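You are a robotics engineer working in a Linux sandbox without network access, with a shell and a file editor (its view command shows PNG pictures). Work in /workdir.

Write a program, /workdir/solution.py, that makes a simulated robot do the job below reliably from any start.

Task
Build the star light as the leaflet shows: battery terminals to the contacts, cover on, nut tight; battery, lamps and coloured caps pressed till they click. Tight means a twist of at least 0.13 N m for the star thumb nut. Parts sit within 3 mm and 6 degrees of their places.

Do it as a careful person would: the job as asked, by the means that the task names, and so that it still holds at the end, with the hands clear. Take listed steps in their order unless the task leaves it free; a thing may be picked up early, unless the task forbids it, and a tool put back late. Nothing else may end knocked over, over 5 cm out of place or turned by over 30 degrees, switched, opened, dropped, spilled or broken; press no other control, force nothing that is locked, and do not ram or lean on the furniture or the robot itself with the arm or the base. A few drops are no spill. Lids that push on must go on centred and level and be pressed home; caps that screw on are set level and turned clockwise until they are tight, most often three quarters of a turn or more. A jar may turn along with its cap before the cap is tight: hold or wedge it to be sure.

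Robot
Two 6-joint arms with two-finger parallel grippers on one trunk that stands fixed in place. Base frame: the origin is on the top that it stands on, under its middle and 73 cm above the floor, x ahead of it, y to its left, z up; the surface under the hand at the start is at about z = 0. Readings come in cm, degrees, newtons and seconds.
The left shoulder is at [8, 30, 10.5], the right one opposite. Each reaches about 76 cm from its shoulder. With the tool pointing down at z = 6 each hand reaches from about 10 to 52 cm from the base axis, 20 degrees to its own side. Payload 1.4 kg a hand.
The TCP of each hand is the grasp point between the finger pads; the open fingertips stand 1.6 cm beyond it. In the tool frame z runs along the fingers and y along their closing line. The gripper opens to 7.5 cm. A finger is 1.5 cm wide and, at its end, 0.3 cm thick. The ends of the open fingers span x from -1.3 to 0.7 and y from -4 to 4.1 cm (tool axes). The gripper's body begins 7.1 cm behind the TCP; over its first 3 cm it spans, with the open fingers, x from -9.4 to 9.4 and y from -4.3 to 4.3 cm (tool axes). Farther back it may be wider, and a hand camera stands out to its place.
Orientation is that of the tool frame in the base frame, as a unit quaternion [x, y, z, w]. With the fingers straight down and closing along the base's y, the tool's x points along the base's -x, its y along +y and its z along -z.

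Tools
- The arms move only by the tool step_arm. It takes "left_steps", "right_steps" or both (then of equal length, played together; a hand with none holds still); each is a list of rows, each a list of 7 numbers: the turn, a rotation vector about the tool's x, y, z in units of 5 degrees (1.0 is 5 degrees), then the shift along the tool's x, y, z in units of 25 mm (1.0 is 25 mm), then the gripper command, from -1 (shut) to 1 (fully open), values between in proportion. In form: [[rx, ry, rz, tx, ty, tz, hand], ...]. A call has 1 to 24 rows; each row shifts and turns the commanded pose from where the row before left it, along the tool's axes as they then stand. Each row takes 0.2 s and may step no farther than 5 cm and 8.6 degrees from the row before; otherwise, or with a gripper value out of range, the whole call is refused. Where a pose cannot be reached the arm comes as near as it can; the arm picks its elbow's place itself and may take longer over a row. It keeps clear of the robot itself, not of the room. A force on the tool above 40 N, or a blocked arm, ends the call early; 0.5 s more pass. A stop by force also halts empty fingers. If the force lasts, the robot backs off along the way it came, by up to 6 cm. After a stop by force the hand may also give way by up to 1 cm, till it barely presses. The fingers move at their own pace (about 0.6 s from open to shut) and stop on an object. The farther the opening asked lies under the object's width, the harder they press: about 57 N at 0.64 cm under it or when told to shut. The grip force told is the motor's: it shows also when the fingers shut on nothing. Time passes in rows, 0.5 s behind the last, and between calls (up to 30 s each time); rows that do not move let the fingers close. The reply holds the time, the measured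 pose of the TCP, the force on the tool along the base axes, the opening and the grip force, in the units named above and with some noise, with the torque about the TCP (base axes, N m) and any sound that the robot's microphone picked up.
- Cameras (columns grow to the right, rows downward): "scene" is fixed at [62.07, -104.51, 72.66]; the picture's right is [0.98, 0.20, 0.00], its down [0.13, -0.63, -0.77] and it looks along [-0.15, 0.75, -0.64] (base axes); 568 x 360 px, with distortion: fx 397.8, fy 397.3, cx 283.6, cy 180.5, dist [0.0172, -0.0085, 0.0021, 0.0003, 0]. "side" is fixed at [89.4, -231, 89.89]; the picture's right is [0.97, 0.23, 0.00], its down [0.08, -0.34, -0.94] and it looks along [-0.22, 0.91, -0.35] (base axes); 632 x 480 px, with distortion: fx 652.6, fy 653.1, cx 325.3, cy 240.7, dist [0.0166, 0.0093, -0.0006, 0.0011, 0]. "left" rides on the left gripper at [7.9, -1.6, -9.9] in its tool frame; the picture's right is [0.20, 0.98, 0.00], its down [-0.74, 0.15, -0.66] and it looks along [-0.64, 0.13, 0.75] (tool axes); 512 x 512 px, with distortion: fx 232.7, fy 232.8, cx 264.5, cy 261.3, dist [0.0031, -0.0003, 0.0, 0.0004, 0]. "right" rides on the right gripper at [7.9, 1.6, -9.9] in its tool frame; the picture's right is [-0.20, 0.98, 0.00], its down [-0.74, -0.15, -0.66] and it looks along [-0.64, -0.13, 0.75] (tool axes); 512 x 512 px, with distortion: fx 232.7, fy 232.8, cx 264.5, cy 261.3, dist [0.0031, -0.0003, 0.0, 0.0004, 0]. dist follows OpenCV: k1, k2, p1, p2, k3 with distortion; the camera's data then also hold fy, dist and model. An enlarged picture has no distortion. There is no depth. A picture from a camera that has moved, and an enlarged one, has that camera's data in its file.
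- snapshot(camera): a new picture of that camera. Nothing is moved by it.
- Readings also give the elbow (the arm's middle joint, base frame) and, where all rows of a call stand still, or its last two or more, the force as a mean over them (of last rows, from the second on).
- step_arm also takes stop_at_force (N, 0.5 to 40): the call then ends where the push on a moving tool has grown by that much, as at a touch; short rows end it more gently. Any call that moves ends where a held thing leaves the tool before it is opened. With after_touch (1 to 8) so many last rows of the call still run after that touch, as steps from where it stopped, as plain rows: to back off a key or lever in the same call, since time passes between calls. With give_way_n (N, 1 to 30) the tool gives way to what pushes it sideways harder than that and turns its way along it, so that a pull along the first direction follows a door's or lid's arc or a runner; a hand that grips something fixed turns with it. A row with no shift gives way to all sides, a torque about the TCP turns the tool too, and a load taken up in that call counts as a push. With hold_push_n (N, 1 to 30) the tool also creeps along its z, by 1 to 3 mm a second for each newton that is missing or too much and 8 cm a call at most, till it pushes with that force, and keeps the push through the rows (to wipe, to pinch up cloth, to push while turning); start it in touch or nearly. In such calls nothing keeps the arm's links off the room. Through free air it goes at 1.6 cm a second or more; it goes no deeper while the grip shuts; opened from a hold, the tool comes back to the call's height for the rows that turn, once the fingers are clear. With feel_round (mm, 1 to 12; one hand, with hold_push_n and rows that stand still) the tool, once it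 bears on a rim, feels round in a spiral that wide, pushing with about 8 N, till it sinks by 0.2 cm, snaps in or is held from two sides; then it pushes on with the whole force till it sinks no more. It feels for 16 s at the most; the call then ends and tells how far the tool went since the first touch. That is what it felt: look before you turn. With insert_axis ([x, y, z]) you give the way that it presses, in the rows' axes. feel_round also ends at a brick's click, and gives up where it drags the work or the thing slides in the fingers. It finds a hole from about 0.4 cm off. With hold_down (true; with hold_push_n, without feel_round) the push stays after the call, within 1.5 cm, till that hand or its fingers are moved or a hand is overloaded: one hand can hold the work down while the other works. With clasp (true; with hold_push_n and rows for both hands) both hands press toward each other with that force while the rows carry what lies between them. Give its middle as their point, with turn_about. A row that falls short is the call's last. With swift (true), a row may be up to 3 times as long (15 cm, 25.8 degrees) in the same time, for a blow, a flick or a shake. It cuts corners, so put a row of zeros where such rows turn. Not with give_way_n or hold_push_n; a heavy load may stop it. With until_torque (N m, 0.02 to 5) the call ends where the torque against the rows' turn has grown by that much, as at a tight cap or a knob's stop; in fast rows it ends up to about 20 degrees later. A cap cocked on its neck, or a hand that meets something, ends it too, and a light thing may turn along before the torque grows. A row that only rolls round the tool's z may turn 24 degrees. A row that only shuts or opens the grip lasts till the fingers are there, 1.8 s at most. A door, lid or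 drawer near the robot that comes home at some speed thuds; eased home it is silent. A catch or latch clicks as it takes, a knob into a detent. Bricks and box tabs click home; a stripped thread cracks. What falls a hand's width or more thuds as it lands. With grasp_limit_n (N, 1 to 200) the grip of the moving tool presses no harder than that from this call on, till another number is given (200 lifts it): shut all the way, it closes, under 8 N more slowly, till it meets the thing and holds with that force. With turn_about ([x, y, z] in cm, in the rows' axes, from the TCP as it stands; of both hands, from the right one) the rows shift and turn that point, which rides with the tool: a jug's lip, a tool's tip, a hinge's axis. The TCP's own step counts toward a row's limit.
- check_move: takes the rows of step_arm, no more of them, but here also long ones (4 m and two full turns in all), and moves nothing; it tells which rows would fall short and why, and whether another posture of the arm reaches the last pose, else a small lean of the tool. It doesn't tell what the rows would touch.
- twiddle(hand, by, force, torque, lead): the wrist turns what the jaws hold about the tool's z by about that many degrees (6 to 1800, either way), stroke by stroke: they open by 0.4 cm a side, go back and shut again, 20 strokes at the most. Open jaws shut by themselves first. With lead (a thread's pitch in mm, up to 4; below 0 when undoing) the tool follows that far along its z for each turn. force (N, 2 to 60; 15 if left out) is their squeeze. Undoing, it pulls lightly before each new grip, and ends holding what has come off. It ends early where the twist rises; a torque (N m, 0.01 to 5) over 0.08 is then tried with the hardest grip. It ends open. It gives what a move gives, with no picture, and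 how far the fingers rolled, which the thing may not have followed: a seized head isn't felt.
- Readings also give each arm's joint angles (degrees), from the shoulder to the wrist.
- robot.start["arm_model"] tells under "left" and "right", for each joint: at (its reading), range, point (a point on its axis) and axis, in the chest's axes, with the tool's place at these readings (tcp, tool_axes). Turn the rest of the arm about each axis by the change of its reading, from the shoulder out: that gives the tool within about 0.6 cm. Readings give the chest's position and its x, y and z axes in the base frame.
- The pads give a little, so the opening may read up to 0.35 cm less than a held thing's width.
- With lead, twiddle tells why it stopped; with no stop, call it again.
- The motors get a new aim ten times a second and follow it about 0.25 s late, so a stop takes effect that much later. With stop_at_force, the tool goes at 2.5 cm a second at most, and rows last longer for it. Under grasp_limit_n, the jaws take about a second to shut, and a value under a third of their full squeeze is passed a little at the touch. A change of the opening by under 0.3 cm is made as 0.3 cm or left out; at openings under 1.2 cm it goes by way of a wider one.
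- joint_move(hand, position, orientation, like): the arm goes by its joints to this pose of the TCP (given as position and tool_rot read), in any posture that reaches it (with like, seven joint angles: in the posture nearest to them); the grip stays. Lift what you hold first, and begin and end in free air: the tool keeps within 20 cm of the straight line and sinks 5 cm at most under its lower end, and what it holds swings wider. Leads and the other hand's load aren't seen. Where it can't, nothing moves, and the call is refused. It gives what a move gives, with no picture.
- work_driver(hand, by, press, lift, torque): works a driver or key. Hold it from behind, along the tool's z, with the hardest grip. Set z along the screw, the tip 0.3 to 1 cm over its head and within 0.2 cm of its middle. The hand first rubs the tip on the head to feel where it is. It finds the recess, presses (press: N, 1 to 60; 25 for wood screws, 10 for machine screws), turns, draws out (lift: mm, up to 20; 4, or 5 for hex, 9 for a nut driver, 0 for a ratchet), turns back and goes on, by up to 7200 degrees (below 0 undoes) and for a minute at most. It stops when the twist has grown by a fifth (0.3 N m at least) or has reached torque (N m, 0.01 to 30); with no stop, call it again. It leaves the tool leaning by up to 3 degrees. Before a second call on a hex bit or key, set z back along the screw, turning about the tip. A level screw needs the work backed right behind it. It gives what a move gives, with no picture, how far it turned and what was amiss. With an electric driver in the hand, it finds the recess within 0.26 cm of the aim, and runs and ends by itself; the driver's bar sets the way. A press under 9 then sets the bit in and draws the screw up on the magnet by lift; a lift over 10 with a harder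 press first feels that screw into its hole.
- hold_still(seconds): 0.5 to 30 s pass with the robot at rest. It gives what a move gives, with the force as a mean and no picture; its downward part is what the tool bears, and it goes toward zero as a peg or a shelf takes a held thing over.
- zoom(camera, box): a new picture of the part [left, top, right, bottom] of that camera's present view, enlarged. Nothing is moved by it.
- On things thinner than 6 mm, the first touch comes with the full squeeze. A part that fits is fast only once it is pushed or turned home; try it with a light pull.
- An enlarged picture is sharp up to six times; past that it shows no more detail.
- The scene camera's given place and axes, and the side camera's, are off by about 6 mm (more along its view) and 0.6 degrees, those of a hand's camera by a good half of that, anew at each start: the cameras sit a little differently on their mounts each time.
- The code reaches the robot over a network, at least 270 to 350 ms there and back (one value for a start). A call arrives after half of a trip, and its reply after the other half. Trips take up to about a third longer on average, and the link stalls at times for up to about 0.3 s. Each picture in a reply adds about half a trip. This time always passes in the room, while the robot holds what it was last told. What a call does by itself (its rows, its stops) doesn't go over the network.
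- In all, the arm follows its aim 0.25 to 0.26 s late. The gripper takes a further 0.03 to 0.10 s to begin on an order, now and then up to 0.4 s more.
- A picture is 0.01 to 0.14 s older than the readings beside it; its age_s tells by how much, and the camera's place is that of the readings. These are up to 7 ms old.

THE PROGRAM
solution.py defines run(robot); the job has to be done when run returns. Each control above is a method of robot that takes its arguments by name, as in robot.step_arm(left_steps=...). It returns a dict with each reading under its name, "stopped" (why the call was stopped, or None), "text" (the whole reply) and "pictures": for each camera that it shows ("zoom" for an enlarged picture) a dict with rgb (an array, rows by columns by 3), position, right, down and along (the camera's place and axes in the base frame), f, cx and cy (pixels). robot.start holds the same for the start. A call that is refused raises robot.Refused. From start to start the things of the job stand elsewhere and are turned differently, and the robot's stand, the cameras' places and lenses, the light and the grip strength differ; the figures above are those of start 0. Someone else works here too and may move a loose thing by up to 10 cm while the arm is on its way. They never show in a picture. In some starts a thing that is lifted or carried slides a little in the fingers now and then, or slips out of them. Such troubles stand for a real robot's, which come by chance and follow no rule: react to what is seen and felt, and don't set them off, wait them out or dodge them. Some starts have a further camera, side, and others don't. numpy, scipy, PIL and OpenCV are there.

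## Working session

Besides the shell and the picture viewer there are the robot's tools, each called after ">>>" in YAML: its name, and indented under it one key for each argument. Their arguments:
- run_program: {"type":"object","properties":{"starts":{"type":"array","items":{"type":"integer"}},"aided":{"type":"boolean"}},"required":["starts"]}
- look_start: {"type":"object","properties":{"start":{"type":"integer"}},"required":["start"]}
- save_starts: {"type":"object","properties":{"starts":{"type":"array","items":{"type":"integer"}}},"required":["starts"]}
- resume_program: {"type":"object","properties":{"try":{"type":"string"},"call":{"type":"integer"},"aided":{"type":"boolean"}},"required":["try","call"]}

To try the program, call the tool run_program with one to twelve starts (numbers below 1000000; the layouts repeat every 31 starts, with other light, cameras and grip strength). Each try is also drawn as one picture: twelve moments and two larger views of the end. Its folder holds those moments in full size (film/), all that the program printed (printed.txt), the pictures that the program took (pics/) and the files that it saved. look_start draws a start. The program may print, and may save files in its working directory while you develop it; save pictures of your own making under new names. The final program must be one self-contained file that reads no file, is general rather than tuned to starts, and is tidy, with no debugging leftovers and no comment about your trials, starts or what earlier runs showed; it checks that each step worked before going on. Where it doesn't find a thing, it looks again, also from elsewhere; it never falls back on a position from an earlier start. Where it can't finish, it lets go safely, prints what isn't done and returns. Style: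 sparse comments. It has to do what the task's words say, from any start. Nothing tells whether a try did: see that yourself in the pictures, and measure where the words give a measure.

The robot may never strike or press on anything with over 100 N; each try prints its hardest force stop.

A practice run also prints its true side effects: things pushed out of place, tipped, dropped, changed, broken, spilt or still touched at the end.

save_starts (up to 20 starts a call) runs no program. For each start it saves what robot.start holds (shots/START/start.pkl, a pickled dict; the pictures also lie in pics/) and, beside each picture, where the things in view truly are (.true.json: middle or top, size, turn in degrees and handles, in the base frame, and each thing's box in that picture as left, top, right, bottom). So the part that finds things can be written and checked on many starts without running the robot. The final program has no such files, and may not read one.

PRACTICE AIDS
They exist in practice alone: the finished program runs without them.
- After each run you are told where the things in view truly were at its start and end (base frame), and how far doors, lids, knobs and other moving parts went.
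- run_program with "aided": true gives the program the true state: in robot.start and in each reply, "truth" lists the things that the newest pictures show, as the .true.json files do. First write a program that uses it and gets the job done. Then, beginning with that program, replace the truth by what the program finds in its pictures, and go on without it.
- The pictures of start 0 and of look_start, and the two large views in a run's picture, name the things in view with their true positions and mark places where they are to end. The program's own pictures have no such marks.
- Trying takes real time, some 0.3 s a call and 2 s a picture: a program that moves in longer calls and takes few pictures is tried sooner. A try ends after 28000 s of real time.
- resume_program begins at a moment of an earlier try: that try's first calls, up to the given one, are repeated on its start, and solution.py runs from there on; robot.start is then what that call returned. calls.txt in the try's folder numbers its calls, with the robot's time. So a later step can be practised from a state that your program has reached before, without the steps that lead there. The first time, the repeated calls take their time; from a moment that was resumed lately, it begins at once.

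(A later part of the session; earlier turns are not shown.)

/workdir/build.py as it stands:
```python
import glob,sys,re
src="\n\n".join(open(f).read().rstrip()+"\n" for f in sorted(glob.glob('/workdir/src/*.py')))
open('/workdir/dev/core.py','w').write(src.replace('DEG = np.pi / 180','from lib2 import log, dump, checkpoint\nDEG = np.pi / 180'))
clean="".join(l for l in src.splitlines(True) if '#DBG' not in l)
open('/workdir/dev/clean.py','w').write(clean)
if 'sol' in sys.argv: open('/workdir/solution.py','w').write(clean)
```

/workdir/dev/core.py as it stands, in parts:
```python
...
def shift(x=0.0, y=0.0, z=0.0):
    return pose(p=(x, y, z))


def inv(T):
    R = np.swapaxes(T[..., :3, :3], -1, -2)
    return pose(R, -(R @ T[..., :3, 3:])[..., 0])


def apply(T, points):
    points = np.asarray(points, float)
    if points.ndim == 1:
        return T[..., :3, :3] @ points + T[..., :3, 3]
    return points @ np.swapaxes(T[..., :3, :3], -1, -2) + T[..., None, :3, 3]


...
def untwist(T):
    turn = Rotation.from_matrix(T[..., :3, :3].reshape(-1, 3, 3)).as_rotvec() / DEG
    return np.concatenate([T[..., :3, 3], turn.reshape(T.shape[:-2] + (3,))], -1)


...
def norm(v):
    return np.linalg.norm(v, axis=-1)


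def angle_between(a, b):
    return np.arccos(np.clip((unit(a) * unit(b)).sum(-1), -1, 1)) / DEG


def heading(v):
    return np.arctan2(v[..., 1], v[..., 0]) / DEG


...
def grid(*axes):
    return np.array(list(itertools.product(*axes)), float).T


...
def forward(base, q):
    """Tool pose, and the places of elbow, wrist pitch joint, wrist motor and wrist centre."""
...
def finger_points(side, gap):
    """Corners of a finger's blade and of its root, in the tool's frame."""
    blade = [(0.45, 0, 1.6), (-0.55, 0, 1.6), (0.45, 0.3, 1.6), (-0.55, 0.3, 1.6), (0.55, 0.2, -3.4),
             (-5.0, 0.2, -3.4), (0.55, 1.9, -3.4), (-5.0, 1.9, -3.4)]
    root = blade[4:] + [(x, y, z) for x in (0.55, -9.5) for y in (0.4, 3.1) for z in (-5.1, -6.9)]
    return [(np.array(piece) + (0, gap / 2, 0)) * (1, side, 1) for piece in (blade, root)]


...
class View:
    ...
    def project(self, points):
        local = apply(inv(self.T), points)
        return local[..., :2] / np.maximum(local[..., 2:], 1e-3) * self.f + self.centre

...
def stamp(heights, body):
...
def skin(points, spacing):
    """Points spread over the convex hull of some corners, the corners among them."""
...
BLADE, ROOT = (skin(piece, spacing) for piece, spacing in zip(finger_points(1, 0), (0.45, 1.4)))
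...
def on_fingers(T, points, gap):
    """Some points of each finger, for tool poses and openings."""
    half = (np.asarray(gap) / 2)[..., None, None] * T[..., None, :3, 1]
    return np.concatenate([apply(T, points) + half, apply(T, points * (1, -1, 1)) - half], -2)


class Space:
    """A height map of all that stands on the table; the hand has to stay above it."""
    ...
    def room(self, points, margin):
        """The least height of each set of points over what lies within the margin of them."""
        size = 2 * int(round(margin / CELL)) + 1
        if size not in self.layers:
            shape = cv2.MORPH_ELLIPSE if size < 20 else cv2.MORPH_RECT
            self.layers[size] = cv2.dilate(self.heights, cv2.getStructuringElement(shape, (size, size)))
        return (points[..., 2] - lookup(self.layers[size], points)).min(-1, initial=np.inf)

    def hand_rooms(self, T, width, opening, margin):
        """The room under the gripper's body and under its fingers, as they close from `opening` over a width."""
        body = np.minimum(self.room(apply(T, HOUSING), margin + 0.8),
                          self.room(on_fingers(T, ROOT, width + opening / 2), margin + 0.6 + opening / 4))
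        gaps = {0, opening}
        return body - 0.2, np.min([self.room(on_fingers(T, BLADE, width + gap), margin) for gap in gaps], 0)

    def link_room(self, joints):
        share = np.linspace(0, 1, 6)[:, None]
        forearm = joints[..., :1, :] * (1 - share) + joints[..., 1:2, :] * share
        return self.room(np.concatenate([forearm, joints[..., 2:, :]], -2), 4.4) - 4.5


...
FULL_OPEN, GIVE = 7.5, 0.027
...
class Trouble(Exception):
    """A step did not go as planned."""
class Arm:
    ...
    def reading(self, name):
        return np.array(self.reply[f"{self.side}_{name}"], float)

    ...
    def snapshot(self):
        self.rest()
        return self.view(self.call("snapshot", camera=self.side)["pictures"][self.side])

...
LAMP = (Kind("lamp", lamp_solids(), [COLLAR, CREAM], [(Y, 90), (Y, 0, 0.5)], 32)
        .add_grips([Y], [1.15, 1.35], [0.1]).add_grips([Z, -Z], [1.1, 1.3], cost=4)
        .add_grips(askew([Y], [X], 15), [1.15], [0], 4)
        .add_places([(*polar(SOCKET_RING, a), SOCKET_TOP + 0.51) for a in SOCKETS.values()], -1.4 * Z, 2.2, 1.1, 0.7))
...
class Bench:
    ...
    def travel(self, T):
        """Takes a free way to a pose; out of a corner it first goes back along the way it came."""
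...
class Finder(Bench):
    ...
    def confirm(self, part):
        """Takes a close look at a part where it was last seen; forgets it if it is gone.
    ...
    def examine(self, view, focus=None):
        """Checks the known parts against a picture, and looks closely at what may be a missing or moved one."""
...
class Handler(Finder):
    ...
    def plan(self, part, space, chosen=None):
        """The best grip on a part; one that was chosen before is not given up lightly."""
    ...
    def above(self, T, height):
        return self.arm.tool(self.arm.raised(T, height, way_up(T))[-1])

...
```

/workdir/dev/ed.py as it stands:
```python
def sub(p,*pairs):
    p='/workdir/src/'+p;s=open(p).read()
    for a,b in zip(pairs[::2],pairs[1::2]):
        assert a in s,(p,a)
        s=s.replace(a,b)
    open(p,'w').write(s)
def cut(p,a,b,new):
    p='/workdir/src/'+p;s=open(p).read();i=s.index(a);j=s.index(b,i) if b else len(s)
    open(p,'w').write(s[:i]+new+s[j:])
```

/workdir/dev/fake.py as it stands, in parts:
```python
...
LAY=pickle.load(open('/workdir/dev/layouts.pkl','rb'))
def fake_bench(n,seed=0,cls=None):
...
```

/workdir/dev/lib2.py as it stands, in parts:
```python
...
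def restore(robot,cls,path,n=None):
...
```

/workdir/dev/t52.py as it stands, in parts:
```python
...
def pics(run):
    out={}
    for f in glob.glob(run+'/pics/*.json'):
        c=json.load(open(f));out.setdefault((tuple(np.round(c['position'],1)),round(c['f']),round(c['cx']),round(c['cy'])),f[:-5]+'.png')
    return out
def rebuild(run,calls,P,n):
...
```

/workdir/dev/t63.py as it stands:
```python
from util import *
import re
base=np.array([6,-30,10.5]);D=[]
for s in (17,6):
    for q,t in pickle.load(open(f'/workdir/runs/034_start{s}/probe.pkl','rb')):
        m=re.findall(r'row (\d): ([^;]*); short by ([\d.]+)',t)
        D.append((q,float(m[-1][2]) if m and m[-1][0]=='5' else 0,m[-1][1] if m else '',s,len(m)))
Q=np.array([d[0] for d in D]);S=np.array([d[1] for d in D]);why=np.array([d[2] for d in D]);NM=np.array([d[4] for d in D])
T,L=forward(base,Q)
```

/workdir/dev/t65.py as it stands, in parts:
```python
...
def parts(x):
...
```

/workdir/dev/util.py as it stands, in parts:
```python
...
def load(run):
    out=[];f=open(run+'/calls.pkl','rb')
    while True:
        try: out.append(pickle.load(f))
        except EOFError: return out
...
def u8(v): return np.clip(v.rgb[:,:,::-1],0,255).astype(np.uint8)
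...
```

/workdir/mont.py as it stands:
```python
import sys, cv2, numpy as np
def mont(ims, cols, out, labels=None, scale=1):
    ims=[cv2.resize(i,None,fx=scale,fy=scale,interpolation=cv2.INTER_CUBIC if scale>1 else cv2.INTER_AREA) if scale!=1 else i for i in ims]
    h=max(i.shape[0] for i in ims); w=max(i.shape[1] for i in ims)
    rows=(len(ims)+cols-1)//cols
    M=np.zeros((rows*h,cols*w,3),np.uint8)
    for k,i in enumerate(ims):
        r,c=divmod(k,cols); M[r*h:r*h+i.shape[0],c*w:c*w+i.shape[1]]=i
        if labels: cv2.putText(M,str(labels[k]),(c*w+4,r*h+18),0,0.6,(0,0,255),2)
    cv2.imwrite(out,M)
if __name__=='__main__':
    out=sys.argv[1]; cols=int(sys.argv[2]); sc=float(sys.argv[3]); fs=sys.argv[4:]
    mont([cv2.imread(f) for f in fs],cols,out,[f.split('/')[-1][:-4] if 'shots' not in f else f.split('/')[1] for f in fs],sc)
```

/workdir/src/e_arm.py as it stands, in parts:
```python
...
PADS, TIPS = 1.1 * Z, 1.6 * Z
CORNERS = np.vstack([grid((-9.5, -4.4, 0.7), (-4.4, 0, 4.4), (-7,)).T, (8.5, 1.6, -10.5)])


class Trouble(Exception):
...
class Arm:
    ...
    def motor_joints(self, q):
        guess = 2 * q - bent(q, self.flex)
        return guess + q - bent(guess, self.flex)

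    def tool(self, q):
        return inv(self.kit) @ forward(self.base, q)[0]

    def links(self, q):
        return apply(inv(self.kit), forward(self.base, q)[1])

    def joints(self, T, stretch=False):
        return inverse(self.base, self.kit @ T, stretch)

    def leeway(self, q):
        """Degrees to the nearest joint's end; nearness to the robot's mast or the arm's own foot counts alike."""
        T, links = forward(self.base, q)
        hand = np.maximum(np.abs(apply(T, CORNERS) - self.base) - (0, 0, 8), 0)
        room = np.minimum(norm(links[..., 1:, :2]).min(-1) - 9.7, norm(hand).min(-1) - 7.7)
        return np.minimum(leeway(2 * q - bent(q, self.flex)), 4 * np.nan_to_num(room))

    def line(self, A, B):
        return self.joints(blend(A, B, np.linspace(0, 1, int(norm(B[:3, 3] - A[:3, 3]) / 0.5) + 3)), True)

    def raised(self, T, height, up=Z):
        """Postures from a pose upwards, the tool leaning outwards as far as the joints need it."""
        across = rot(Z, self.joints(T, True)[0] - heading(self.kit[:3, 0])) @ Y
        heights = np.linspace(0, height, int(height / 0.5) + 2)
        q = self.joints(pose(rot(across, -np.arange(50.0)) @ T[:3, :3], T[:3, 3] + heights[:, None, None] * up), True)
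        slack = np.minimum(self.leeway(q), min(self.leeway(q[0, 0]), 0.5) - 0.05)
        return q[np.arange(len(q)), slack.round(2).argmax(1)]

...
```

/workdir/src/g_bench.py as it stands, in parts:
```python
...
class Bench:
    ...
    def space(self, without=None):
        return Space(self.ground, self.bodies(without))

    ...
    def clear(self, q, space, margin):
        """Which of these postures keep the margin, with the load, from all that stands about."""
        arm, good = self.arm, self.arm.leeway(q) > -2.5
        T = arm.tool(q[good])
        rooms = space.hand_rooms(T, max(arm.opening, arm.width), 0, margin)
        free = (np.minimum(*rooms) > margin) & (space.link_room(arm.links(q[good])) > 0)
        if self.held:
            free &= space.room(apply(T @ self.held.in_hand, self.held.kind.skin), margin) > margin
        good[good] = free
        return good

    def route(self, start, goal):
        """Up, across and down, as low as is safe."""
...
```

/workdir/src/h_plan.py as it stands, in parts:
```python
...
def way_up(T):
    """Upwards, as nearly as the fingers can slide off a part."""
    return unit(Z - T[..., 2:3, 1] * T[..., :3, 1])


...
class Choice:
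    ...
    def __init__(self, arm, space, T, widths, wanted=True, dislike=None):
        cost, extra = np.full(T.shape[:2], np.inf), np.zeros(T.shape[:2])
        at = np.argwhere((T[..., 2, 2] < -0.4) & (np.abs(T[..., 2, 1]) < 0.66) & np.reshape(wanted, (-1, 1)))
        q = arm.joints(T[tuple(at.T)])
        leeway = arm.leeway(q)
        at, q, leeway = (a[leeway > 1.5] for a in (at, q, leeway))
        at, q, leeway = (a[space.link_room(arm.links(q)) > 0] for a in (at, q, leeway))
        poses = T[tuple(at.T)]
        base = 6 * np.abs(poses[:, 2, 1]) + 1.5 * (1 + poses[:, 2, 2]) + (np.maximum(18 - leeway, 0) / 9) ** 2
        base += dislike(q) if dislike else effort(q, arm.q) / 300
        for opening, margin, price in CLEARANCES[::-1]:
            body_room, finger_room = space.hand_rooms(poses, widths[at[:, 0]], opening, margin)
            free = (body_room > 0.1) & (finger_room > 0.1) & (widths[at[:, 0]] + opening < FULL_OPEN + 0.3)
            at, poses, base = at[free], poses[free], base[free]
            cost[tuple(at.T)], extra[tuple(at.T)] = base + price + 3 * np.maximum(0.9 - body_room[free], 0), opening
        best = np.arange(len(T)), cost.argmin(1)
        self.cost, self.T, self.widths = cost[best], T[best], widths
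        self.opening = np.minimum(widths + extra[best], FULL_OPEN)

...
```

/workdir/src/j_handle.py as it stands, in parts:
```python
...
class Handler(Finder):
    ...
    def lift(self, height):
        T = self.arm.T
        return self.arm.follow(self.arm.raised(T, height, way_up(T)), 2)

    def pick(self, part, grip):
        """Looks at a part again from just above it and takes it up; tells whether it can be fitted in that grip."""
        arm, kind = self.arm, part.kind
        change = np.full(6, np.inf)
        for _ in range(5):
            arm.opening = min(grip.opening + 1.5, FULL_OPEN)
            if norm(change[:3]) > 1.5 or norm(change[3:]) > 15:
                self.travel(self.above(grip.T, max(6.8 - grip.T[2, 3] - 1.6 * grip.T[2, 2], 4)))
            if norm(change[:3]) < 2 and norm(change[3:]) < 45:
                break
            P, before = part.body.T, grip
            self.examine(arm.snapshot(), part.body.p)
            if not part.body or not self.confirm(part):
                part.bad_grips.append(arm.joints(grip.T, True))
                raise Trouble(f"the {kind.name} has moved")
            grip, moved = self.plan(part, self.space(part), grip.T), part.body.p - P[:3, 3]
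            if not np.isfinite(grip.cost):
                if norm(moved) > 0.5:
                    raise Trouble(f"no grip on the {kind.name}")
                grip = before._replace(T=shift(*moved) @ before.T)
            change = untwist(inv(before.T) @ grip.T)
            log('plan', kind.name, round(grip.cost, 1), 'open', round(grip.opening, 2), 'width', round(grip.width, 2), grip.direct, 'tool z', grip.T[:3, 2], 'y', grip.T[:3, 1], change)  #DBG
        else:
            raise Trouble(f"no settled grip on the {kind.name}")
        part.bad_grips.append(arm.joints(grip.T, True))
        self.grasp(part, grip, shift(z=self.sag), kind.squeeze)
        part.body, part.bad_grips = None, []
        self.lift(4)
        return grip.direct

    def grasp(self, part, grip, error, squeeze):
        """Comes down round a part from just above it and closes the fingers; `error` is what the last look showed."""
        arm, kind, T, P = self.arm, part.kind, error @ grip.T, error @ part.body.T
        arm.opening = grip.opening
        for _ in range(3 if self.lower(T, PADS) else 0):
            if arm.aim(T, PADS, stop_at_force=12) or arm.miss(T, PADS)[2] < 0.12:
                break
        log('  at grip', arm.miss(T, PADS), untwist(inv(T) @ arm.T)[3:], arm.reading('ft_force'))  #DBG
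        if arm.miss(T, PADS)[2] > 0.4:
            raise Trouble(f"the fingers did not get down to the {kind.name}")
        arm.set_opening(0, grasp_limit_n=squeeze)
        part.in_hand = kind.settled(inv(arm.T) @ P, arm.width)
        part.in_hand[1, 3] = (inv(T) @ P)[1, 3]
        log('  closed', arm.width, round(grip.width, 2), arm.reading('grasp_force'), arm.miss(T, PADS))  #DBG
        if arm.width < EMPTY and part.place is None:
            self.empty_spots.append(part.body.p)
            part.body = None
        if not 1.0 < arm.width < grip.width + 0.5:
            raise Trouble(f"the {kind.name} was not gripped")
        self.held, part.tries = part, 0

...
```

```bash
cd /workdir/dev; cat > t66.py <<'E'
from t63 import *
y=S>0
C=apply(T,CORNERS);room=np.minimum(norm(L[:,1:,:2]).min(-1)-9.7,norm(np.maximum(np.abs(C-base)-(0,0,8),0)).min(-1)-7.7)
g=stamp(np.zeros(CELLS,np.float32),STAND);sp=Space(g,[])
b,f=sp.hand_rooms(T,3.,0,0);old=(room>1.5/4)&(b>.1)&(f>.1)&(sp.link_room(L)>0)
print('old ok',old.sum(),'of which bad',(old&y).sum(),'good rejected',(~old&~y).sum())
F=on_fingers(T,np.vstack([BLADE,ROOT]),np.full(len(T),3.));H=apply(T,HOUSING)
def foot(P): return norm(np.maximum(np.abs(P-base*(1,1,0))-(3.6,10,6.1),0)).min(-1)
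fb,fr,fh=foot(F[:,np.r_[0:len(BLADE),len(BLADE)+len(ROOT):2*len(BLADE)+len(ROOT)]]),foot(F),foot(H)
for m in (.6,.8,1,1.2,1.5):
    for nm,d in (('blade',fb),('fingers',fr),('all',np.minimum(fr,fh))):
        ok=old&(d>m);print(m,nm,ok.sum(),(ok&y).sum())
ok=old&(np.minimum(fr,fh)>1.1)
def seg(P,a,b):
    d=b-a;t=np.clip(((P-a)*d).sum(-1)/((d*d).sum(-1)+1e-9),0,1);return norm(P-a-t[...,None]*d)
for i in np.nonzero(ok&y)[0]:
    A=np.vstack([F[i],H[i]]);print(T[i,:3,3],Q[i].round(),S[i],'foot',fr[i].round(1),fh[i].round(1),'room',room[i].round(1),'mastfoot',norm(np.maximum(np.abs(A)-(4.7,4.7,3.6),0)).min().round(1),'mast',norm(A[:,:2]).min().round(1),'upper',seg(A,base,L[i,0]).min().round(1))
E
python3 t66.py
```

```text
old ok 692 of which bad 48 good rejected 373
0.6 blade 640 16
0.6 fingers 629 11
0.6 all 629 11
0.8 blade 630 12
0.8 fingers 620 8
0.8 all 620 8
1 blade 618 9
1 fingers 607 6
1 all 607 6
1.2 blade 607 8
1.2 fingers 594 5
1.2 all 593 5
1.5 blade 584 7
1.5 fingers 575 5
1.5 all 574 5
[ 5.7  -3.72  4.65] [ 69.   5. 124.  47.  50. -16.] 1.4 foot 14.2 5.9 room 6.7 mastfoot 0.6 mast 4.4 upper 13.4
[ 1.41 -6.36  9.12] [130. -18. 137.  48. 119. -67.] 11.2 foot 9.0 9.6 room 5.0 mastfoot 4.1 mast 4.2 upper 17.1
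[  7.49 -18.07   3.5 ] [ 62.   6. 132.  71.  66. -37.] 0.3 foot 1.1 4.6 room 1.1 mastfoot 5.7 mast 9.6 upper 6.4
[ 1.54 -6.5   5.09] [ 77. -20. 145.  37.  70.  72.] 1.8 foot 7.6 7.8 room 3.5 mastfoot 0.5 mast 4.4 upper 16.3
[ 4.61 -7.71  8.22] [121. -16. 135.  56. 112. -74.] 7.5 foot 7.5 9.0 room 1.2 mastfoot 3.4 mast 5.1 upper 16.5
[  5.58 -14.87  10.29] [125. -12. 129.  77. 129.  39.] 6.6 foot 5.4 8.4 room 0.9 mastfoot 9.7 mast 6.7 upper 7.8
```

```bash
cd /workdir; python3 - <<'E'
import sys; sys.path.insert(0,'/workdir/dev')
from ed import *
sub('e_arm.py','''CORNERS = np.vstack([grid((-9.5, -4.4, 0.7), (-4.4, 0, 4.4), (-7,)).T, (8.5, 1.6, -10.5)])
''','''CORNERS = np.vstack([grid((-9.5, -4.4, 0.7), (-4.4, 0, 4.4), (-7,)).T, (8.5, 1.6, -10.5)])
FINGER = np.vstack([skin(piece, spacing) for piece, spacing in zip(finger_points(1, 0), (1.2, 2.5))])
''','''    def line(self, A, B):''','''    def admits(self, q, gap):
        """The robot keeps the fingers, by the motors' readings, out of a box round its foot and one round its mast's."""
        fingers = on_fingers(forward(self.base, self.motor_joints(q))[0], FINGER, gap)
        beyond = np.abs(fingers - self.base * (1, 1, 0)) - (3.6, 10, 6.1), np.abs(fingers) - (4.7, 4.7, 3.6)
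        return norm(np.maximum(beyond, 0)).min((0, -1)) > 1.15

    def line(self, A, B):''')
sub('h_plan.py','''            at, poses, base = at[free], poses[free], base[free]
''','''            free[free] = arm.admits(q[free], widths[at[free, 0]] + opening)
            at, q, poses, base = at[free], q[free], poses[free], base[free]
''')
sub('g_bench.py','''        arm, good = self.arm, self.arm.leeway(q) > -2.5
        T = arm.tool(q[good])
        rooms = space.hand_rooms(T, max(arm.opening, arm.width), 0, margin)
        free = (np.minimum(*rooms) > margin) & (space.link_room(arm.links(q[good])) > 0)
''','''        arm, good = self.arm, self.arm.leeway(q) > -2.5
        T, gap = arm.tool(q[good]), max(arm.opening, arm.width)
        free = (np.minimum(*space.hand_rooms(T, gap, 0, margin)) > margin) & arm.admits(q[good], gap)
        free &= space.link_room(arm.links(q[good])) > 0
''')
E
python3 build.py; cd dev; ls ../runs/033_start17/cp* | tail -3; cat > t67.py <<'E'
from util import *
import lib2
run='/workdir/runs/033_start17';calls=load(run)
class R:
    start={};Refused=Exception
os.chdir('/tmp');b=lib2.restore(R(),Builder,run+'/cp547.pkl');lib2.REC=None
arm=b.arm;print(len(FINGER),len(BLADE))
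def at(n): arm.reply=[c[3] for c in calls if c[0]<=n and 'right_position' in c[3]][-1];arm.opening=arm.width;return arm.T
p=[p for p in b.parts if p.kind is LAMP and not p.fitted][0]
for i in range(5):
    t=time.time();g=b.plan(p,b.space(p));t=time.time()-t
    if not np.isfinite(g.cost): break
    q=arm.joints(g.T);print(round(t,1),g.cost,g.width,g.opening,g.direct,q,arm.leeway(q),forward(arm.base,arm.motor_joints(q))[0][:3,3])
    arm.opening=g.opening+1.5;H=b.above(g.T,max(6.8-g.T[2,3]-1.6*g.T[2,2],4));up=arm.raised(H,18);sp=b.space()
    print('  ',b.clear(up,sp,.6).astype(int)[::2],arm.leeway(up)[::6],[r[::6] for r in sp.hand_rooms(arm.tool(up),arm.opening,0,.6)],sp.link_room(arm.links(up))[::6], b.route(arm.T,H) is not None)
    print('  ',arm.leeway(arm.raised(g.T,5,way_up(g.T))),arm.admits(arm.raised(g.T,5,way_up(g.T)),g.opening))
    p.bad_grips.append(q)
E
python3 t67.py
```

```text
../runs/033_start17/cp60.pkl
../runs/033_start17/cp70.pkl
../runs/033_start17/cp92.pkl
70 318
0.4 13.802536406812521 2.9699999999999998 4.57 False [ 68.77  13.91 124.62  71.03  85.32   5.86] 14.28192167729894 [  9.87 -17.37   3.21]
   [1 1 1 1 1 1 1 1 1 1 1 1 1 1 0 0 0 0 0] [  1.73   0.59   0.62   0.5    0.91  -4.72 -10.59] [array([ 6.68, 11.5 ,  7.78,  8.79,  9.66, 12.58, 15.49]), array([ 5.59,  8.39, 11.27, 14.12, 16.97, 19.89, 22.81])] [12.26 14.69 15.18 13.59 14.22 15.43 13.53] True
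   [14.28 13.21 12.14 11.07 10.    8.93  7.86  6.8   5.74  4.68  3.62  2.56] [ True  True  True  True  True  True  True  True  True  True  True  True]
0.4 17.80253640681252 2.9699999999999998 4.57 False [ 68.77  13.91 124.62  71.03  85.32   5.86] 14.28192167729894 [  9.87 -17.37   3.21]
   [1 1 1 1 1 1 1 1 1 1 1 1 1 1 0 0 0 0 0] [  1.73   0.59   0.62   0.5    0.91  -4.72 -10.59] [array([ 6.68, 11.5 ,  7.78,  8.79,  9.66, 12.58, 15.49]), array([ 5.59,  8.39, 11.27, 14.12, 16.97, 19.89, 22.81])] [12.26 14.69 15.18 13.59 14.22 15.43 13.53] True
   [14.28 13.21 12.14 11.07 10.    8.93  7.86  6.8   5.74  4.68  3.62  2.56] [ True  True  True  True  True  True  True  True  True  True  True  True]
0.7 19.969208725873354 3.0020654792464594 4.602065479246459 False [ 72.44  -5.48 134.65  62.57  90.47  16.56] 6.7491755587121 [  9.67 -17.52   3.33]
   [1 1 1 1 1 1 1 1 1 1 1 1 1 1 1 1 1 1 1] [8.56 2.56 0.75 0.72 0.69 1.09 0.99] [array([ 9.24, 12.16, 15.5 ,  8.62,  9.73, 10.88, 12.35]), array([ 5.53,  8.45, 11.6 , 14.42, 17.17, 19.98, 22.85])] [13.9  15.02 14.88 14.74 14.04 16.49 16.84] True
   [6.75 6.84 6.93 7.02 7.11 7.2  7.29 7.38 7.48 7.65 7.91 8.25] [ True  True  True  True  True  True  True  True  True  True  True  True]
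0.7 21.80253640681252 2.9699999999999998 4.57 False [ 68.77  13.91 124.62  71.03  85.32   5.86] 14.28192167729894 [  9.87 -17.37   3.21]
   [1 1 1 1 1 1 1 1 1 1 1 1 1 1 0 0 0 0 0] [  1.73   0.59   0.62   0.5    0.91  -4.72 -10.59] [array([ 6.68, 11.5 ,  7.78,  8.79,  9.66, 12.58, 15.49]), array([ 5.59,  8.39, 11.27, 14.12, 16.97, 19.89, 22.81])] [12.26 14.69 15.18 13.59 14.22 15.43 13.53] True
   [14.28 13.21 12.14 11.07 10.    8.93  7.86  6.8   5.74  4.68  3.62  2.56] [ True  True  True  True  True  True  True  True  True  True  True  True]
0.7 23.454374868770838 2.995105420174807 4.595105420174807 False [ 69.76 -20.27 141.76  58.3   89.53  20.87] 2.0302553892526767 [  9.57 -17.84   3.52]
   [1 1 1 1 1 1 1 1 1 1 1 1 1 1 1 1 1 1 1] [1.96 4.76 1.13 0.52 0.46 0.88 0.85] [array([10.7 , 13.62, 16.54,  8.58,  9.71, 10.87, 12.36]), array([ 5.9 ,  8.82, 11.74, 14.38, 17.11, 19.91, 22.77])] [13.   14.28 14.38 14.36 13.61 16.1  16.45] True
   [2.03 2.01 2.   1.98 1.97 1.95 1.94 1.92 1.91 1.89 1.88 1.94] [ True  True  True  True  True  True  True  True  True  True  True  True]
```

```bash
cd /workdir; python3 - <<'E'
import sys; sys.path.insert(0,'/workdir/dev')
from ed import *
cut('j_handle.py','    def pick(self, part, grip):','    def grasp(self','''    def pick(self, part, grip):
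        """Takes a part up; tells whether it can be fitted in that grip. A grip that fails is shunned from then on."""
        try:
            for grip in self.approach(part, grip):
                self.arm.opening = min(grip.opening + 1.5, FULL_OPEN)
            self.grasp(part, grip, shift(z=self.sag), part.kind.squeeze)
        except Trouble:
            part.bad_grips.append(self.arm.joints(grip.T, True))
            raise
        part.body, part.bad_grips = None, []
        self.lift(4)
        return grip.direct

    def approach(self, part, grip):
        """Goes just above a part and looks at it again till the grip is settled; yields each grip that it aims at."""
        arm, kind, change = self.arm, part.kind, np.full(6, np.inf)
        for _ in range(5):
            yield grip
            if norm(change[:3]) > 1.5 or norm(change[3:]) > 15:
                self.travel(self.above(grip.T, max(6.8 - grip.T[2, 3] - 1.6 * grip.T[2, 2], 4)))
            if norm(change[:3]) < 2 and norm(change[3:]) < 45:
                return
            P, before = part.body.T, grip
            self.examine(arm.snapshot(), part.body.p)
            if not part.body or not self.confirm(part):
                raise Trouble(f"the {kind.name} has moved")
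            grip, moved = self.plan(part, self.space(part), grip.T), part.body.p - P[:3, 3]
            if not np.isfinite(grip.cost):
                if norm(moved) > 0.5:
                    raise Trouble(f"no grip on the {kind.name}")
                grip = before._replace(T=shift(*moved) @ before.T)
            change = untwist(inv(before.T) @ grip.T)
            log('plan', kind.name, round(grip.cost, 1), 'open', round(grip.opening, 2), 'width', round(grip.width, 2), grip.direct, 'tool z', grip.T[:3, 2], 'y', grip.T[:3, 1], change)  #DBG
        raise Trouble(f"no settled grip on the {kind.name}")

''')
E
python3 build.py; cd runs/033_start15; cat ../../dev/t52.py | head -30; ls pics | grep -E "^0?5[0-6]" | grep png | tr '\n' ' '; ls film; cat ../../shots/15/pics/*scene.true.json | python3 -c "
import json,sys
d=json.load(sys.stdin)
for x in (d if isinstance(d,list) else d.get('things',d.values())):
    if 'bag' in str(x) or 'jar' in str(x): print(x)"
```

```text
from util import *
import re
def pics(run):
    out={}
    for f in glob.glob(run+'/pics/*.json'):
        c=json.load(open(f));out.setdefault((tuple(np.round(c['position'],1)),round(c['f']),round(c['cx']),round(c['cy'])),f[:-5]+'.png')
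    return out
def rebuild(run,calls,P,n):
    cps=sorted(int(f.split('/cp')[-1][:-4]) for f in glob.glob(run+'/cp*.pkl'))
    if not cps: return None
    st=pickle.load(open(f"{run}/cp{min([c for c in cps if c>=n],default=cps[-1])}.pkl",'rb'))
    arm=Arm.__new__(Arm);vars(arm).update(st['arm'])
    arm.reply=[c[3] for c in calls if c[0]<=n and 'right_position' in c[3]][-1]
    c=[c for c in calls if c[0]==n][0][3]['pictures'];c=c.get('zoom',c.get('right'))
    if c is None: return None
    f=P.get((tuple(np.round(c['position'],1)),round(c['f']),round(c['cx']),round(c['cy'])))
    if not f: return None
    v=arm.view(dict(c,rgb=cv2.imread(f)[:,:,::-1]))
    prev=pickle.load(open(f"{run}/cp{max([c for c in cps if c<=n],default=cps[0])}.pkl",'rb'))
    kinds=(BATTERY, COVER, NUT, *[LAMP] * 5, *CAPS.values())
    return v,st.get('star',np.eye(4)),[(k.name,d['body']) for k,d in zip(kinds,prev['parts']) if d['body'] is not None and d.get('place') is not None]
if __name__=='__main__':
    data=[]
    for run in sorted(glob.glob('/workdir/runs/0[23]*')):
        if int(run.split('/')[-1][:3])<22 or not os.path.exists(run+'/log.txt'): continue
        txt=open(run+'/log.txt').read();calls=load(run);P=pics(run)
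        for m in re.finditer(r'\[(\d+) \d+s\] (?:cand lamp \[(.*?)\] \D+ (\S+)|confirm lamp (\S+) (\S+) \[.*?\] \[(.*?)\])',txt):
            n=int(m[1]);merit=float(m[3]) if m[3] else max(float(m[4]),float(m[5]))
            if '030_start15' in run and n>70: continue
            if not m[3] and merit>.45: continue
050_zoom.png 051_zoom.png 055_right.png 056_zoom.png 514_right.png 515_zoom.png 527_zoom.png 528_right.png 529_zoom.png 540_right.png 541_zoom.png 554_right.png 555_zoom.png 558_right.png 559_zoom.png 569_right.png 00_0s.png
01_75s.png
02_131s.png
03_261s.png
04_529s.png
05_809s.png
06_1002s.png
07_1389s.png
08_1896s.png
09_2470s.png
10_2746s.png
11_3064s.png
{'name': 'kraft party bag', 'centre': [46.3, 19.4, 5.9], 'corners': [[44.7, 27.0, 0.1], [38.7, 21.0, 13.1], [47.9, 11.8, 13.1], [53.9, 17.8, 3.4]], 'top_z': 13.1, 'box': [399, 191, 492, 281]}
```

```bash
cd /workdir/runs/033_start15; ls pics | grep -E "^5[6-9]|^6[0-2]" | grep png | tr '\n' ' '; python3 - <<'E'
import sys; sys.path.insert(0,'/workdir/dev')
from t52 import *
run='/workdir/runs/033_start15';calls=load(run);P=pics(run);ims=[]
for n,name,kw,r in calls:
    if 502<=n<=550 and name=='snapshot':
        x=rebuild(run,calls,P,n)
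        if x: 
            v=x[0];im=u8(v).copy();p=v.project(np.array([-19.7,23.2,.8]));cv2.circle(im,tuple(int(a) for a in p),22,(0,0,255),1);cv2.putText(im,str(n),(5,25),0,.8,(0,0,255),2);cv2.imwrite(f'/tmp/v{n}.png',im);ims.append(f'/tmp/v{n}.png')
print(ims)
os.system('python3 /workdir/mont.py /workdir/m.png 4 0.8 '+' '.join(ims[:6])+' d0505_confirm.jpg d0521_confirm.jpg')
E
```

```text
569_right.png 570_zoom.png 574_right.png 575_zoom.png 586_right.png 589_right.png 592_right.png 595_right.png 596_zoom.png 599_right.png 603_right.png 606_right.png 607_zoom.png 610_right.png 614_right.png 617_right.png 618_zoom.png 621_right.png 624_right.png 628_right.png ['/tmp/v504.png', '/tmp/v515.png', '/tmp/v520.png', '/tmp/v531.png', '/tmp/v534.png', '/tmp/v537.png', '/tmp/v540.png', '/tmp/v544.png', '/tmp/v547.png', '/tmp/v550.png']
```

View /workdir/m.png

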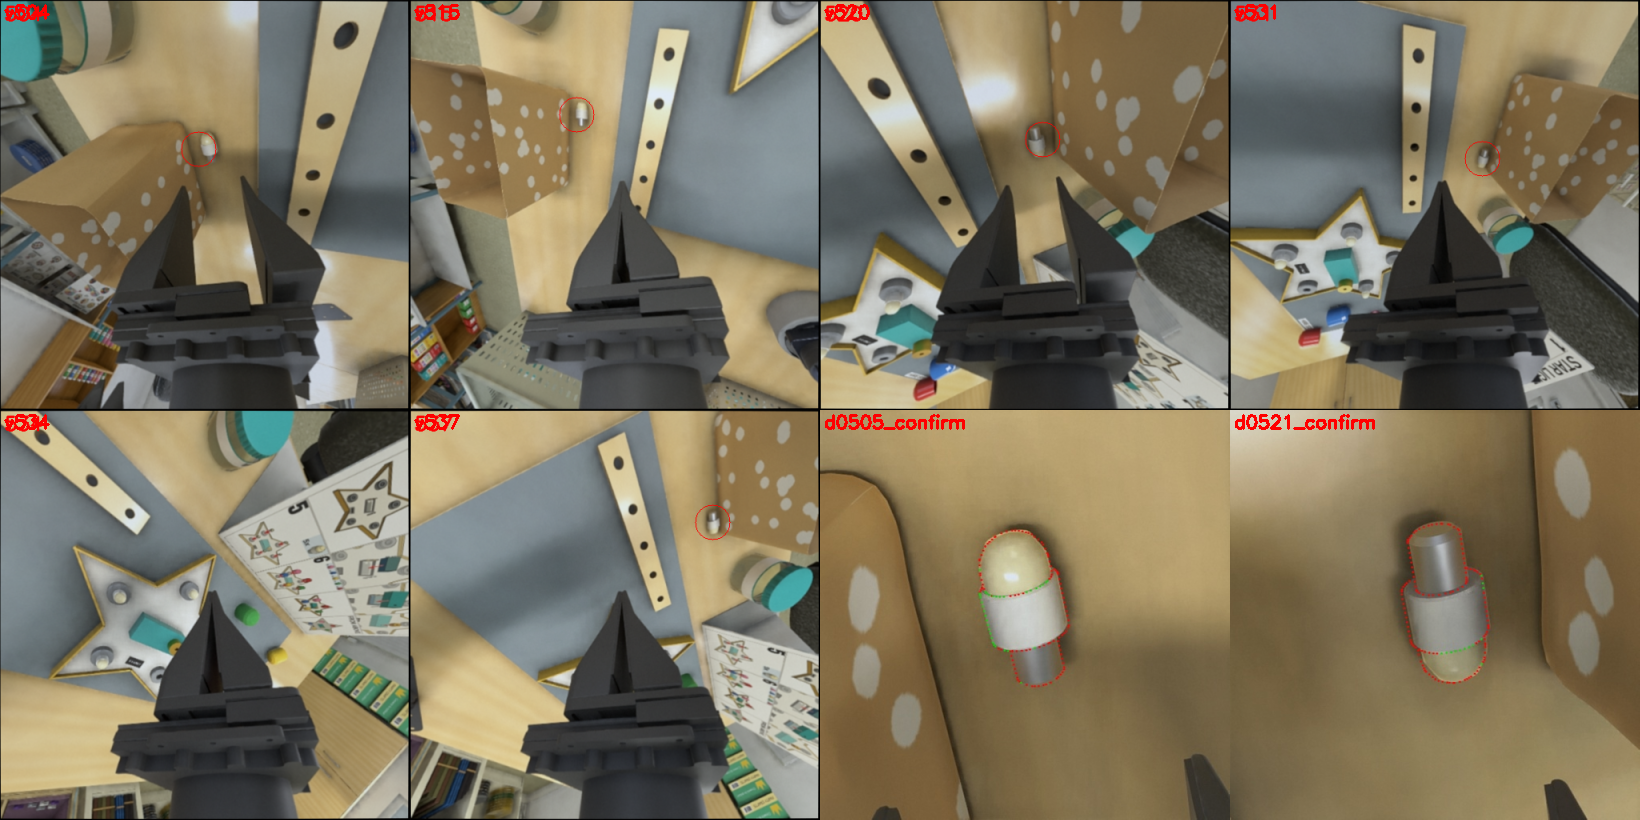

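```bash
cd /workdir/dev; cat > t68.py <<'E'
from t52 import *
run='/workdir/runs/033_start15';calls=load(run);P=pics(run)
st=pickle.load(open(run+'/cp501.pkl','rb'));arm=Arm.__new__(Arm);vars(arm).update(st['arm'])
for n,name,kw,r in calls:
    if 505<=n<=526 and 'right_position' in r and name=='step_arm':
        arm.reply=r;T=arm.T;o=[]
        for nm,p in (('blade',on_fingers(T,BLADE,arm.width)),('root',on_fingers(T,ROOT,arm.width)),('hous',apply(T,HOUSING))):
            p=p[(p[:,2]<13.1)&(p[:,0]<-17.5)]
            if len(p): o+=[nm,p[p[:,1].argmax()]]
        F=arm.reading('ft_force')@arm.kit[:3,:3];M=arm.reading('torque')@arm.kit[:3,:3]
        print(n,arm.width,'tips',apply(T,TIPS),*o,'F',F,'M',M, r.get('stopped') or '')
ims=[]
for n in (504,520):
    v=rebuild(run,calls,P,n)[0];im=cv2.resize(u8(v),None,fx=1.6,fy=1.6)
    c=box(-30.5,-17.5,25.05,33.5,0,13.1)
    for a in c:
        for b in c:
            if (a!=b).sum()==1:
                p=np.linspace(a,b,30);p=p[apply(inv(v.T),p)[:,2]>1]
                for x in v.project(p)*1.6: cv2.circle(im,tuple(int(i) for i in np.clip(x,-99,9999)),1,(0,0,255),-1)
    for x in v.project(on_fingers(v.hand[0].T,np.vstack(finger_points(1,0)),[c[3] for c in calls if c[0]<=n and 'right_position' in c[3]][-1]['right_grip_width']))*1.6: cv2.circle(im,tuple(int(i) for i in x),3,(0,255,0),-1)
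    ims.append(im)
cv2.imwrite('/workdir/m.png',np.hstack(ims))
E
python3 t68.py
```

```text
506 2.63 tips [-19.26  21.33   2.98] blade [-18.75  22.89   8.72] root [-18.77  23.52  10.71] hous [-18.58  22.96  12.42] F [-0.85 -0.29  1.5 ] M [-0.08  0.03 -0.07] 
507 2.63 tips [-19.48  21.65   1.94] blade [-19.1   23.21   2.43] root [-18.99  23.83   9.66] hous [-18.8   23.27  11.37] F [ 0.77 -1.64  2.  ] M [-0.06  0.01 -0.06] 
508 2.63 tips [-19.47  21.8    1.05] blade [-18.95  23.39   6.79] root [-18.97  24.02   8.77] hous [-18.78  23.47  10.48] F [-0.15 -4.1   0.28] M [-0.04  0.   -0.03] 
509 2.63 tips [-19.48  21.91   0.76] blade [-18.97  23.49   6.49] root [-18.99  24.12   8.48] hous [-18.8   23.57  10.19] F [ 0.9  -9.4  -0.44] M [-0.1   0.   -0.01] 
510 0.0 tips [-19.51  22.52   1.04] blade [-19.08  22.82   1.14] root [-18.99  23.32   8.38] hous [-18.86  23.98  10.51] F [ 1.39 -9.91  1.06] M [0.05 0.01 0.06] 
511 0.0 tips [-19.52  22.52   1.05] blade [-19.08  22.83   1.15] root [-18.99  23.33   8.39] hous [-18.87  23.99  10.52] F [ 0.9  -8.28  0.77] M [0.05 0.06 0.02] 
512 0.0 tips [-19.48  20.91   4.58] blade [-19.05  21.22   4.67] root [-18.98  21.83  11.91] hous [-23.41  18.35  12.76] F [-0.13  7.78  0.73] M [ 0.03 -0.    0.  ] 
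513 0.0 tips [-23.68  12.5   13.81] F [-2.54  6.5   2.32] M [ 0.03  0.1  -0.04] 
517 3.5 tips [-20.16  17.39   7.96] blade [-18.6   20.47  12.91] root [-17.98  14.87  12.48] F [-0.35  3.88  1.72] M [-0.04 -0.06  0.01] 
518 3.5 tips [-18.93  19.61   6.63] blade [-17.53  21.59  10.03] root [-18.41  21.59  12.81] F [0.21 3.59 2.62] M [-0.1  -0.08  0.01] 
522 2.0 tips [-19.4   21.76   2.69] blade [-18.87  23.     3.13] root [-18.    23.39  10.39] hous [-17.6   23.08  12.18] F [1.2  2.04 1.11] M [-0.06 -0.08  0.03] 
523 2.0 tips [-19.55  22.17   1.72] blade [-19.02  23.41   2.17] root [-18.13  23.76   9.42] hous [-17.73  23.43  11.22] F [-0.37 -5.73  0.57] M [-0.09 -0.06  0.05] 
524 2.0 tips [-19.49  22.37   0.99] blade [-18.97  23.6    1.43] root [-18.07  23.97   8.69] hous [-17.68  23.65  10.48] F [-1.07 -8.83 -1.14] M [-0.08 -0.04  0.03] 
525 2.0 tips [-19.49  22.55   0.59] blade [-18.97  23.79   1.03] root [-18.08  24.15   8.28] hous [-17.68  23.83  10.08] F [-0.08 -8.84 -0.64] M [-0.04 -0.09  0.03] 
526 0.07 tips [-19.6   23.23   0.97] blade [-19.05  23.55   1.09] root [-18.11  23.73   8.34] hous [-17.72  24.26  10.48] F [-0.37 -7.99  1.17] M [ 0.04 -0.04 -0.01] 
```

```bash
cd /workdir/dev; cat t20.py; cat fake.py | head -40
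```

```text
from fake import *
import time
for n in sorted(LAY)[int(sys.argv[1])::2]:
    b=fake_bench(n,cls=Builder);a=b.arm;out=[];t=time.time()
    a.reply=dict(a.reply,right_position=[35,-18,15],right_tool_rot=[0,1,0,0])
    for p in list(b.parts):
        g=b.plan(p,b.space(p));c=g.cost;base=apply(a.kit,p.body.p);r=norm((base-a.base)[:2])
        ax=a.kit[:3,:3]@p.body.T[:3,2]
        if c>15: out.append(f"{p.kind.name[:6]} c{c:.0f} r{r:.0f} kit{p.body.p[:2].round()} z{p.body.p[2]:.1f} ax{angle_between(ax,(base-a.base)*(1,1,0)):.0f}")
    print(n,f'{time.time()-t:.0f}s',' | '.join(out),flush=True)
from util import *
class FakeRobot:
    def __init__(s,n): s.start=pickle.load(open(f'/workdir/shots/{n}/start.pkl','rb'))
LAY=pickle.load(open('/workdir/dev/layouts.pkl','rb'))
def fake_bench(n,seed=0,cls=None):
    b=(cls or Bench)(FakeRobot(n));K=b.arm.kit=true_kit(f'start{n}');b.lay_ground();rng=np.random.default_rng(seed);b.parts=[]
    for t in LAY[n]:
        k=kind_of(t['name']);p=apply(inv(K),np.array(t['centre']));part=Part(k);yaw=t['yaw']+45
        if k.is_round: R=rot(Z,yaw+rng.choice([90,-90]))@rot(Y,t['tilt'])
        else: R=rot(Z,yaw)
        if t['tilt'] not in (0,90):
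            d=terrain(b.ground,p[:2],k.radius+.3)[1]
            if d is not None: R=rot(Z,heading(d)+180*(t['tilt']<90))@rot(Y,t['tilt']) if k.is_round else rot(np.cross(Z,d),t['tilt'])@R
        part.body=k.shape.at(pose(R,p));b.parts.append(part)
    return b
```

```bash
cd /workdir/dev; cat > t69.py <<'E'
from fake import *
import time
for n in sorted(LAY)[int(sys.argv[1])::2]:
    b=fake_bench(n,cls=Builder);a=b.arm;out=[];t=time.time()
    a.reply=dict(a.reply,right_position=[35,-18,15],right_tool_rot=[0,1,0,0])
    for p in list(b.parts):
        if p.kind in (BATTERY,COVER,NUT): b.parts.remove(p);b.parts.append(p)
    for p in list(b.parts):
        if len(sys.argv)>2 and p.kind is not LAMP: continue
        g=b.plan(p,b.space(p));c=g.cost;base=apply(a.kit,p.body.p);r=norm((base-a.base)[:2])
        if c>14:
            s=f"{n} {p.kind.name[:6]} c{c:.0f} r{r:.0f} kit{p.body.p.round(1)} ax{heading(p.body.T[:3,2]):.0f}"
            if np.isfinite(c):
                tip=apply(g.T,TIPS);s+=f" w{g.width:.2f} o{g.opening-g.width:.2f} beyond {(tip-p.body.p)@g.T[:3,2]:.2f} tilt {angle_between(g.T[:3,2],-Z):.0f} ytilt {np.arcsin(g.T[2,1])/DEG:.0f} lee {a.leeway(a.joints(g.T)):.0f}"
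            print(s,flush=True)
E
(python3 t69.py 0 L > /tmp/a.txt & python3 t69.py 1 L > /tmp/b.txt; wait); sort -n /tmp/a.txt /tmp/b.txt
```

```text
2 lamp c20 r51 kit[-33.2  14.5   1.7] ax-12 w2.97 o0.45 beyond 0.30 tilt 20 ytilt -0 lee 25
6 lamp c20 r55 kit[-21.8  20.2   0.8] ax140 w1.61 o1.00 beyond -0.00 tilt 39 ytilt -13 lee 53
7 lamp c18 r31 kit[-38.3 -11.4   0.8] ax-94 w1.57 o0.45 beyond 0.25 tilt 10 ytilt 10 lee 11
11 lamp c18 r55 kit[-23.8  20.9   0.8] ax6 w1.57 o0.45 beyond 0.25 tilt 20 ytilt -20 lee 30
14 lamp c24 r54 kit[-30.3  18.4   0.8] ax144 w2.93 o1.00 beyond -0.00 tilt 31 ytilt -4 lee 32
15 lamp c18 r56 kit[-19.7  22.    0.8] ax3 w1.57 o0.45 beyond 0.25 tilt 20 ytilt -20 lee 27
16 lamp c20 r55 kit[-22.8  21.    0.8] ax-18 w1.59 o1.60 beyond 0.00 tilt 20 ytilt 14 lee 10
17 lamp c14 r41 kit[-31.7  14.7   1.7] ax7 w2.97 o1.00 beyond 0.30 tilt 10 ytilt -0 lee 31
17 lamp c14 r43 kit[-20.9  19.1   0.8] ax70 w1.57 o1.60 beyond 0.52 tilt 45 ytilt -0 lee 49
17 lamp c32 r12 kit[-24.  -13.6   1.7] ax15 w2.57 o1.00 beyond -0.00 tilt 18 ytilt 18 lee 2
20 lamp c28 r30 kit[-38.5 -12.6   0.8] ax-69 w2.94 o0.45 beyond 0.21 tilt 24 ytilt -3 lee 27
24 lamp c19 r50 kit[-28.6  14.9   1.7] ax-157 w2.97 o0.45 beyond 0.50 tilt 20 ytilt 0 lee 33
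27 lamp c16 r49 kit[-26.7  18.6   0.8] ax13 w1.57 o0.45 beyond 0.45 tilt 10 ytilt 10 lee 30
30 lamp c17 r49 kit[-17.7  14.9   1.7] ax148 w1.57 o0.45 beyond 0.48 tilt 15 ytilt -0 lee 17
```

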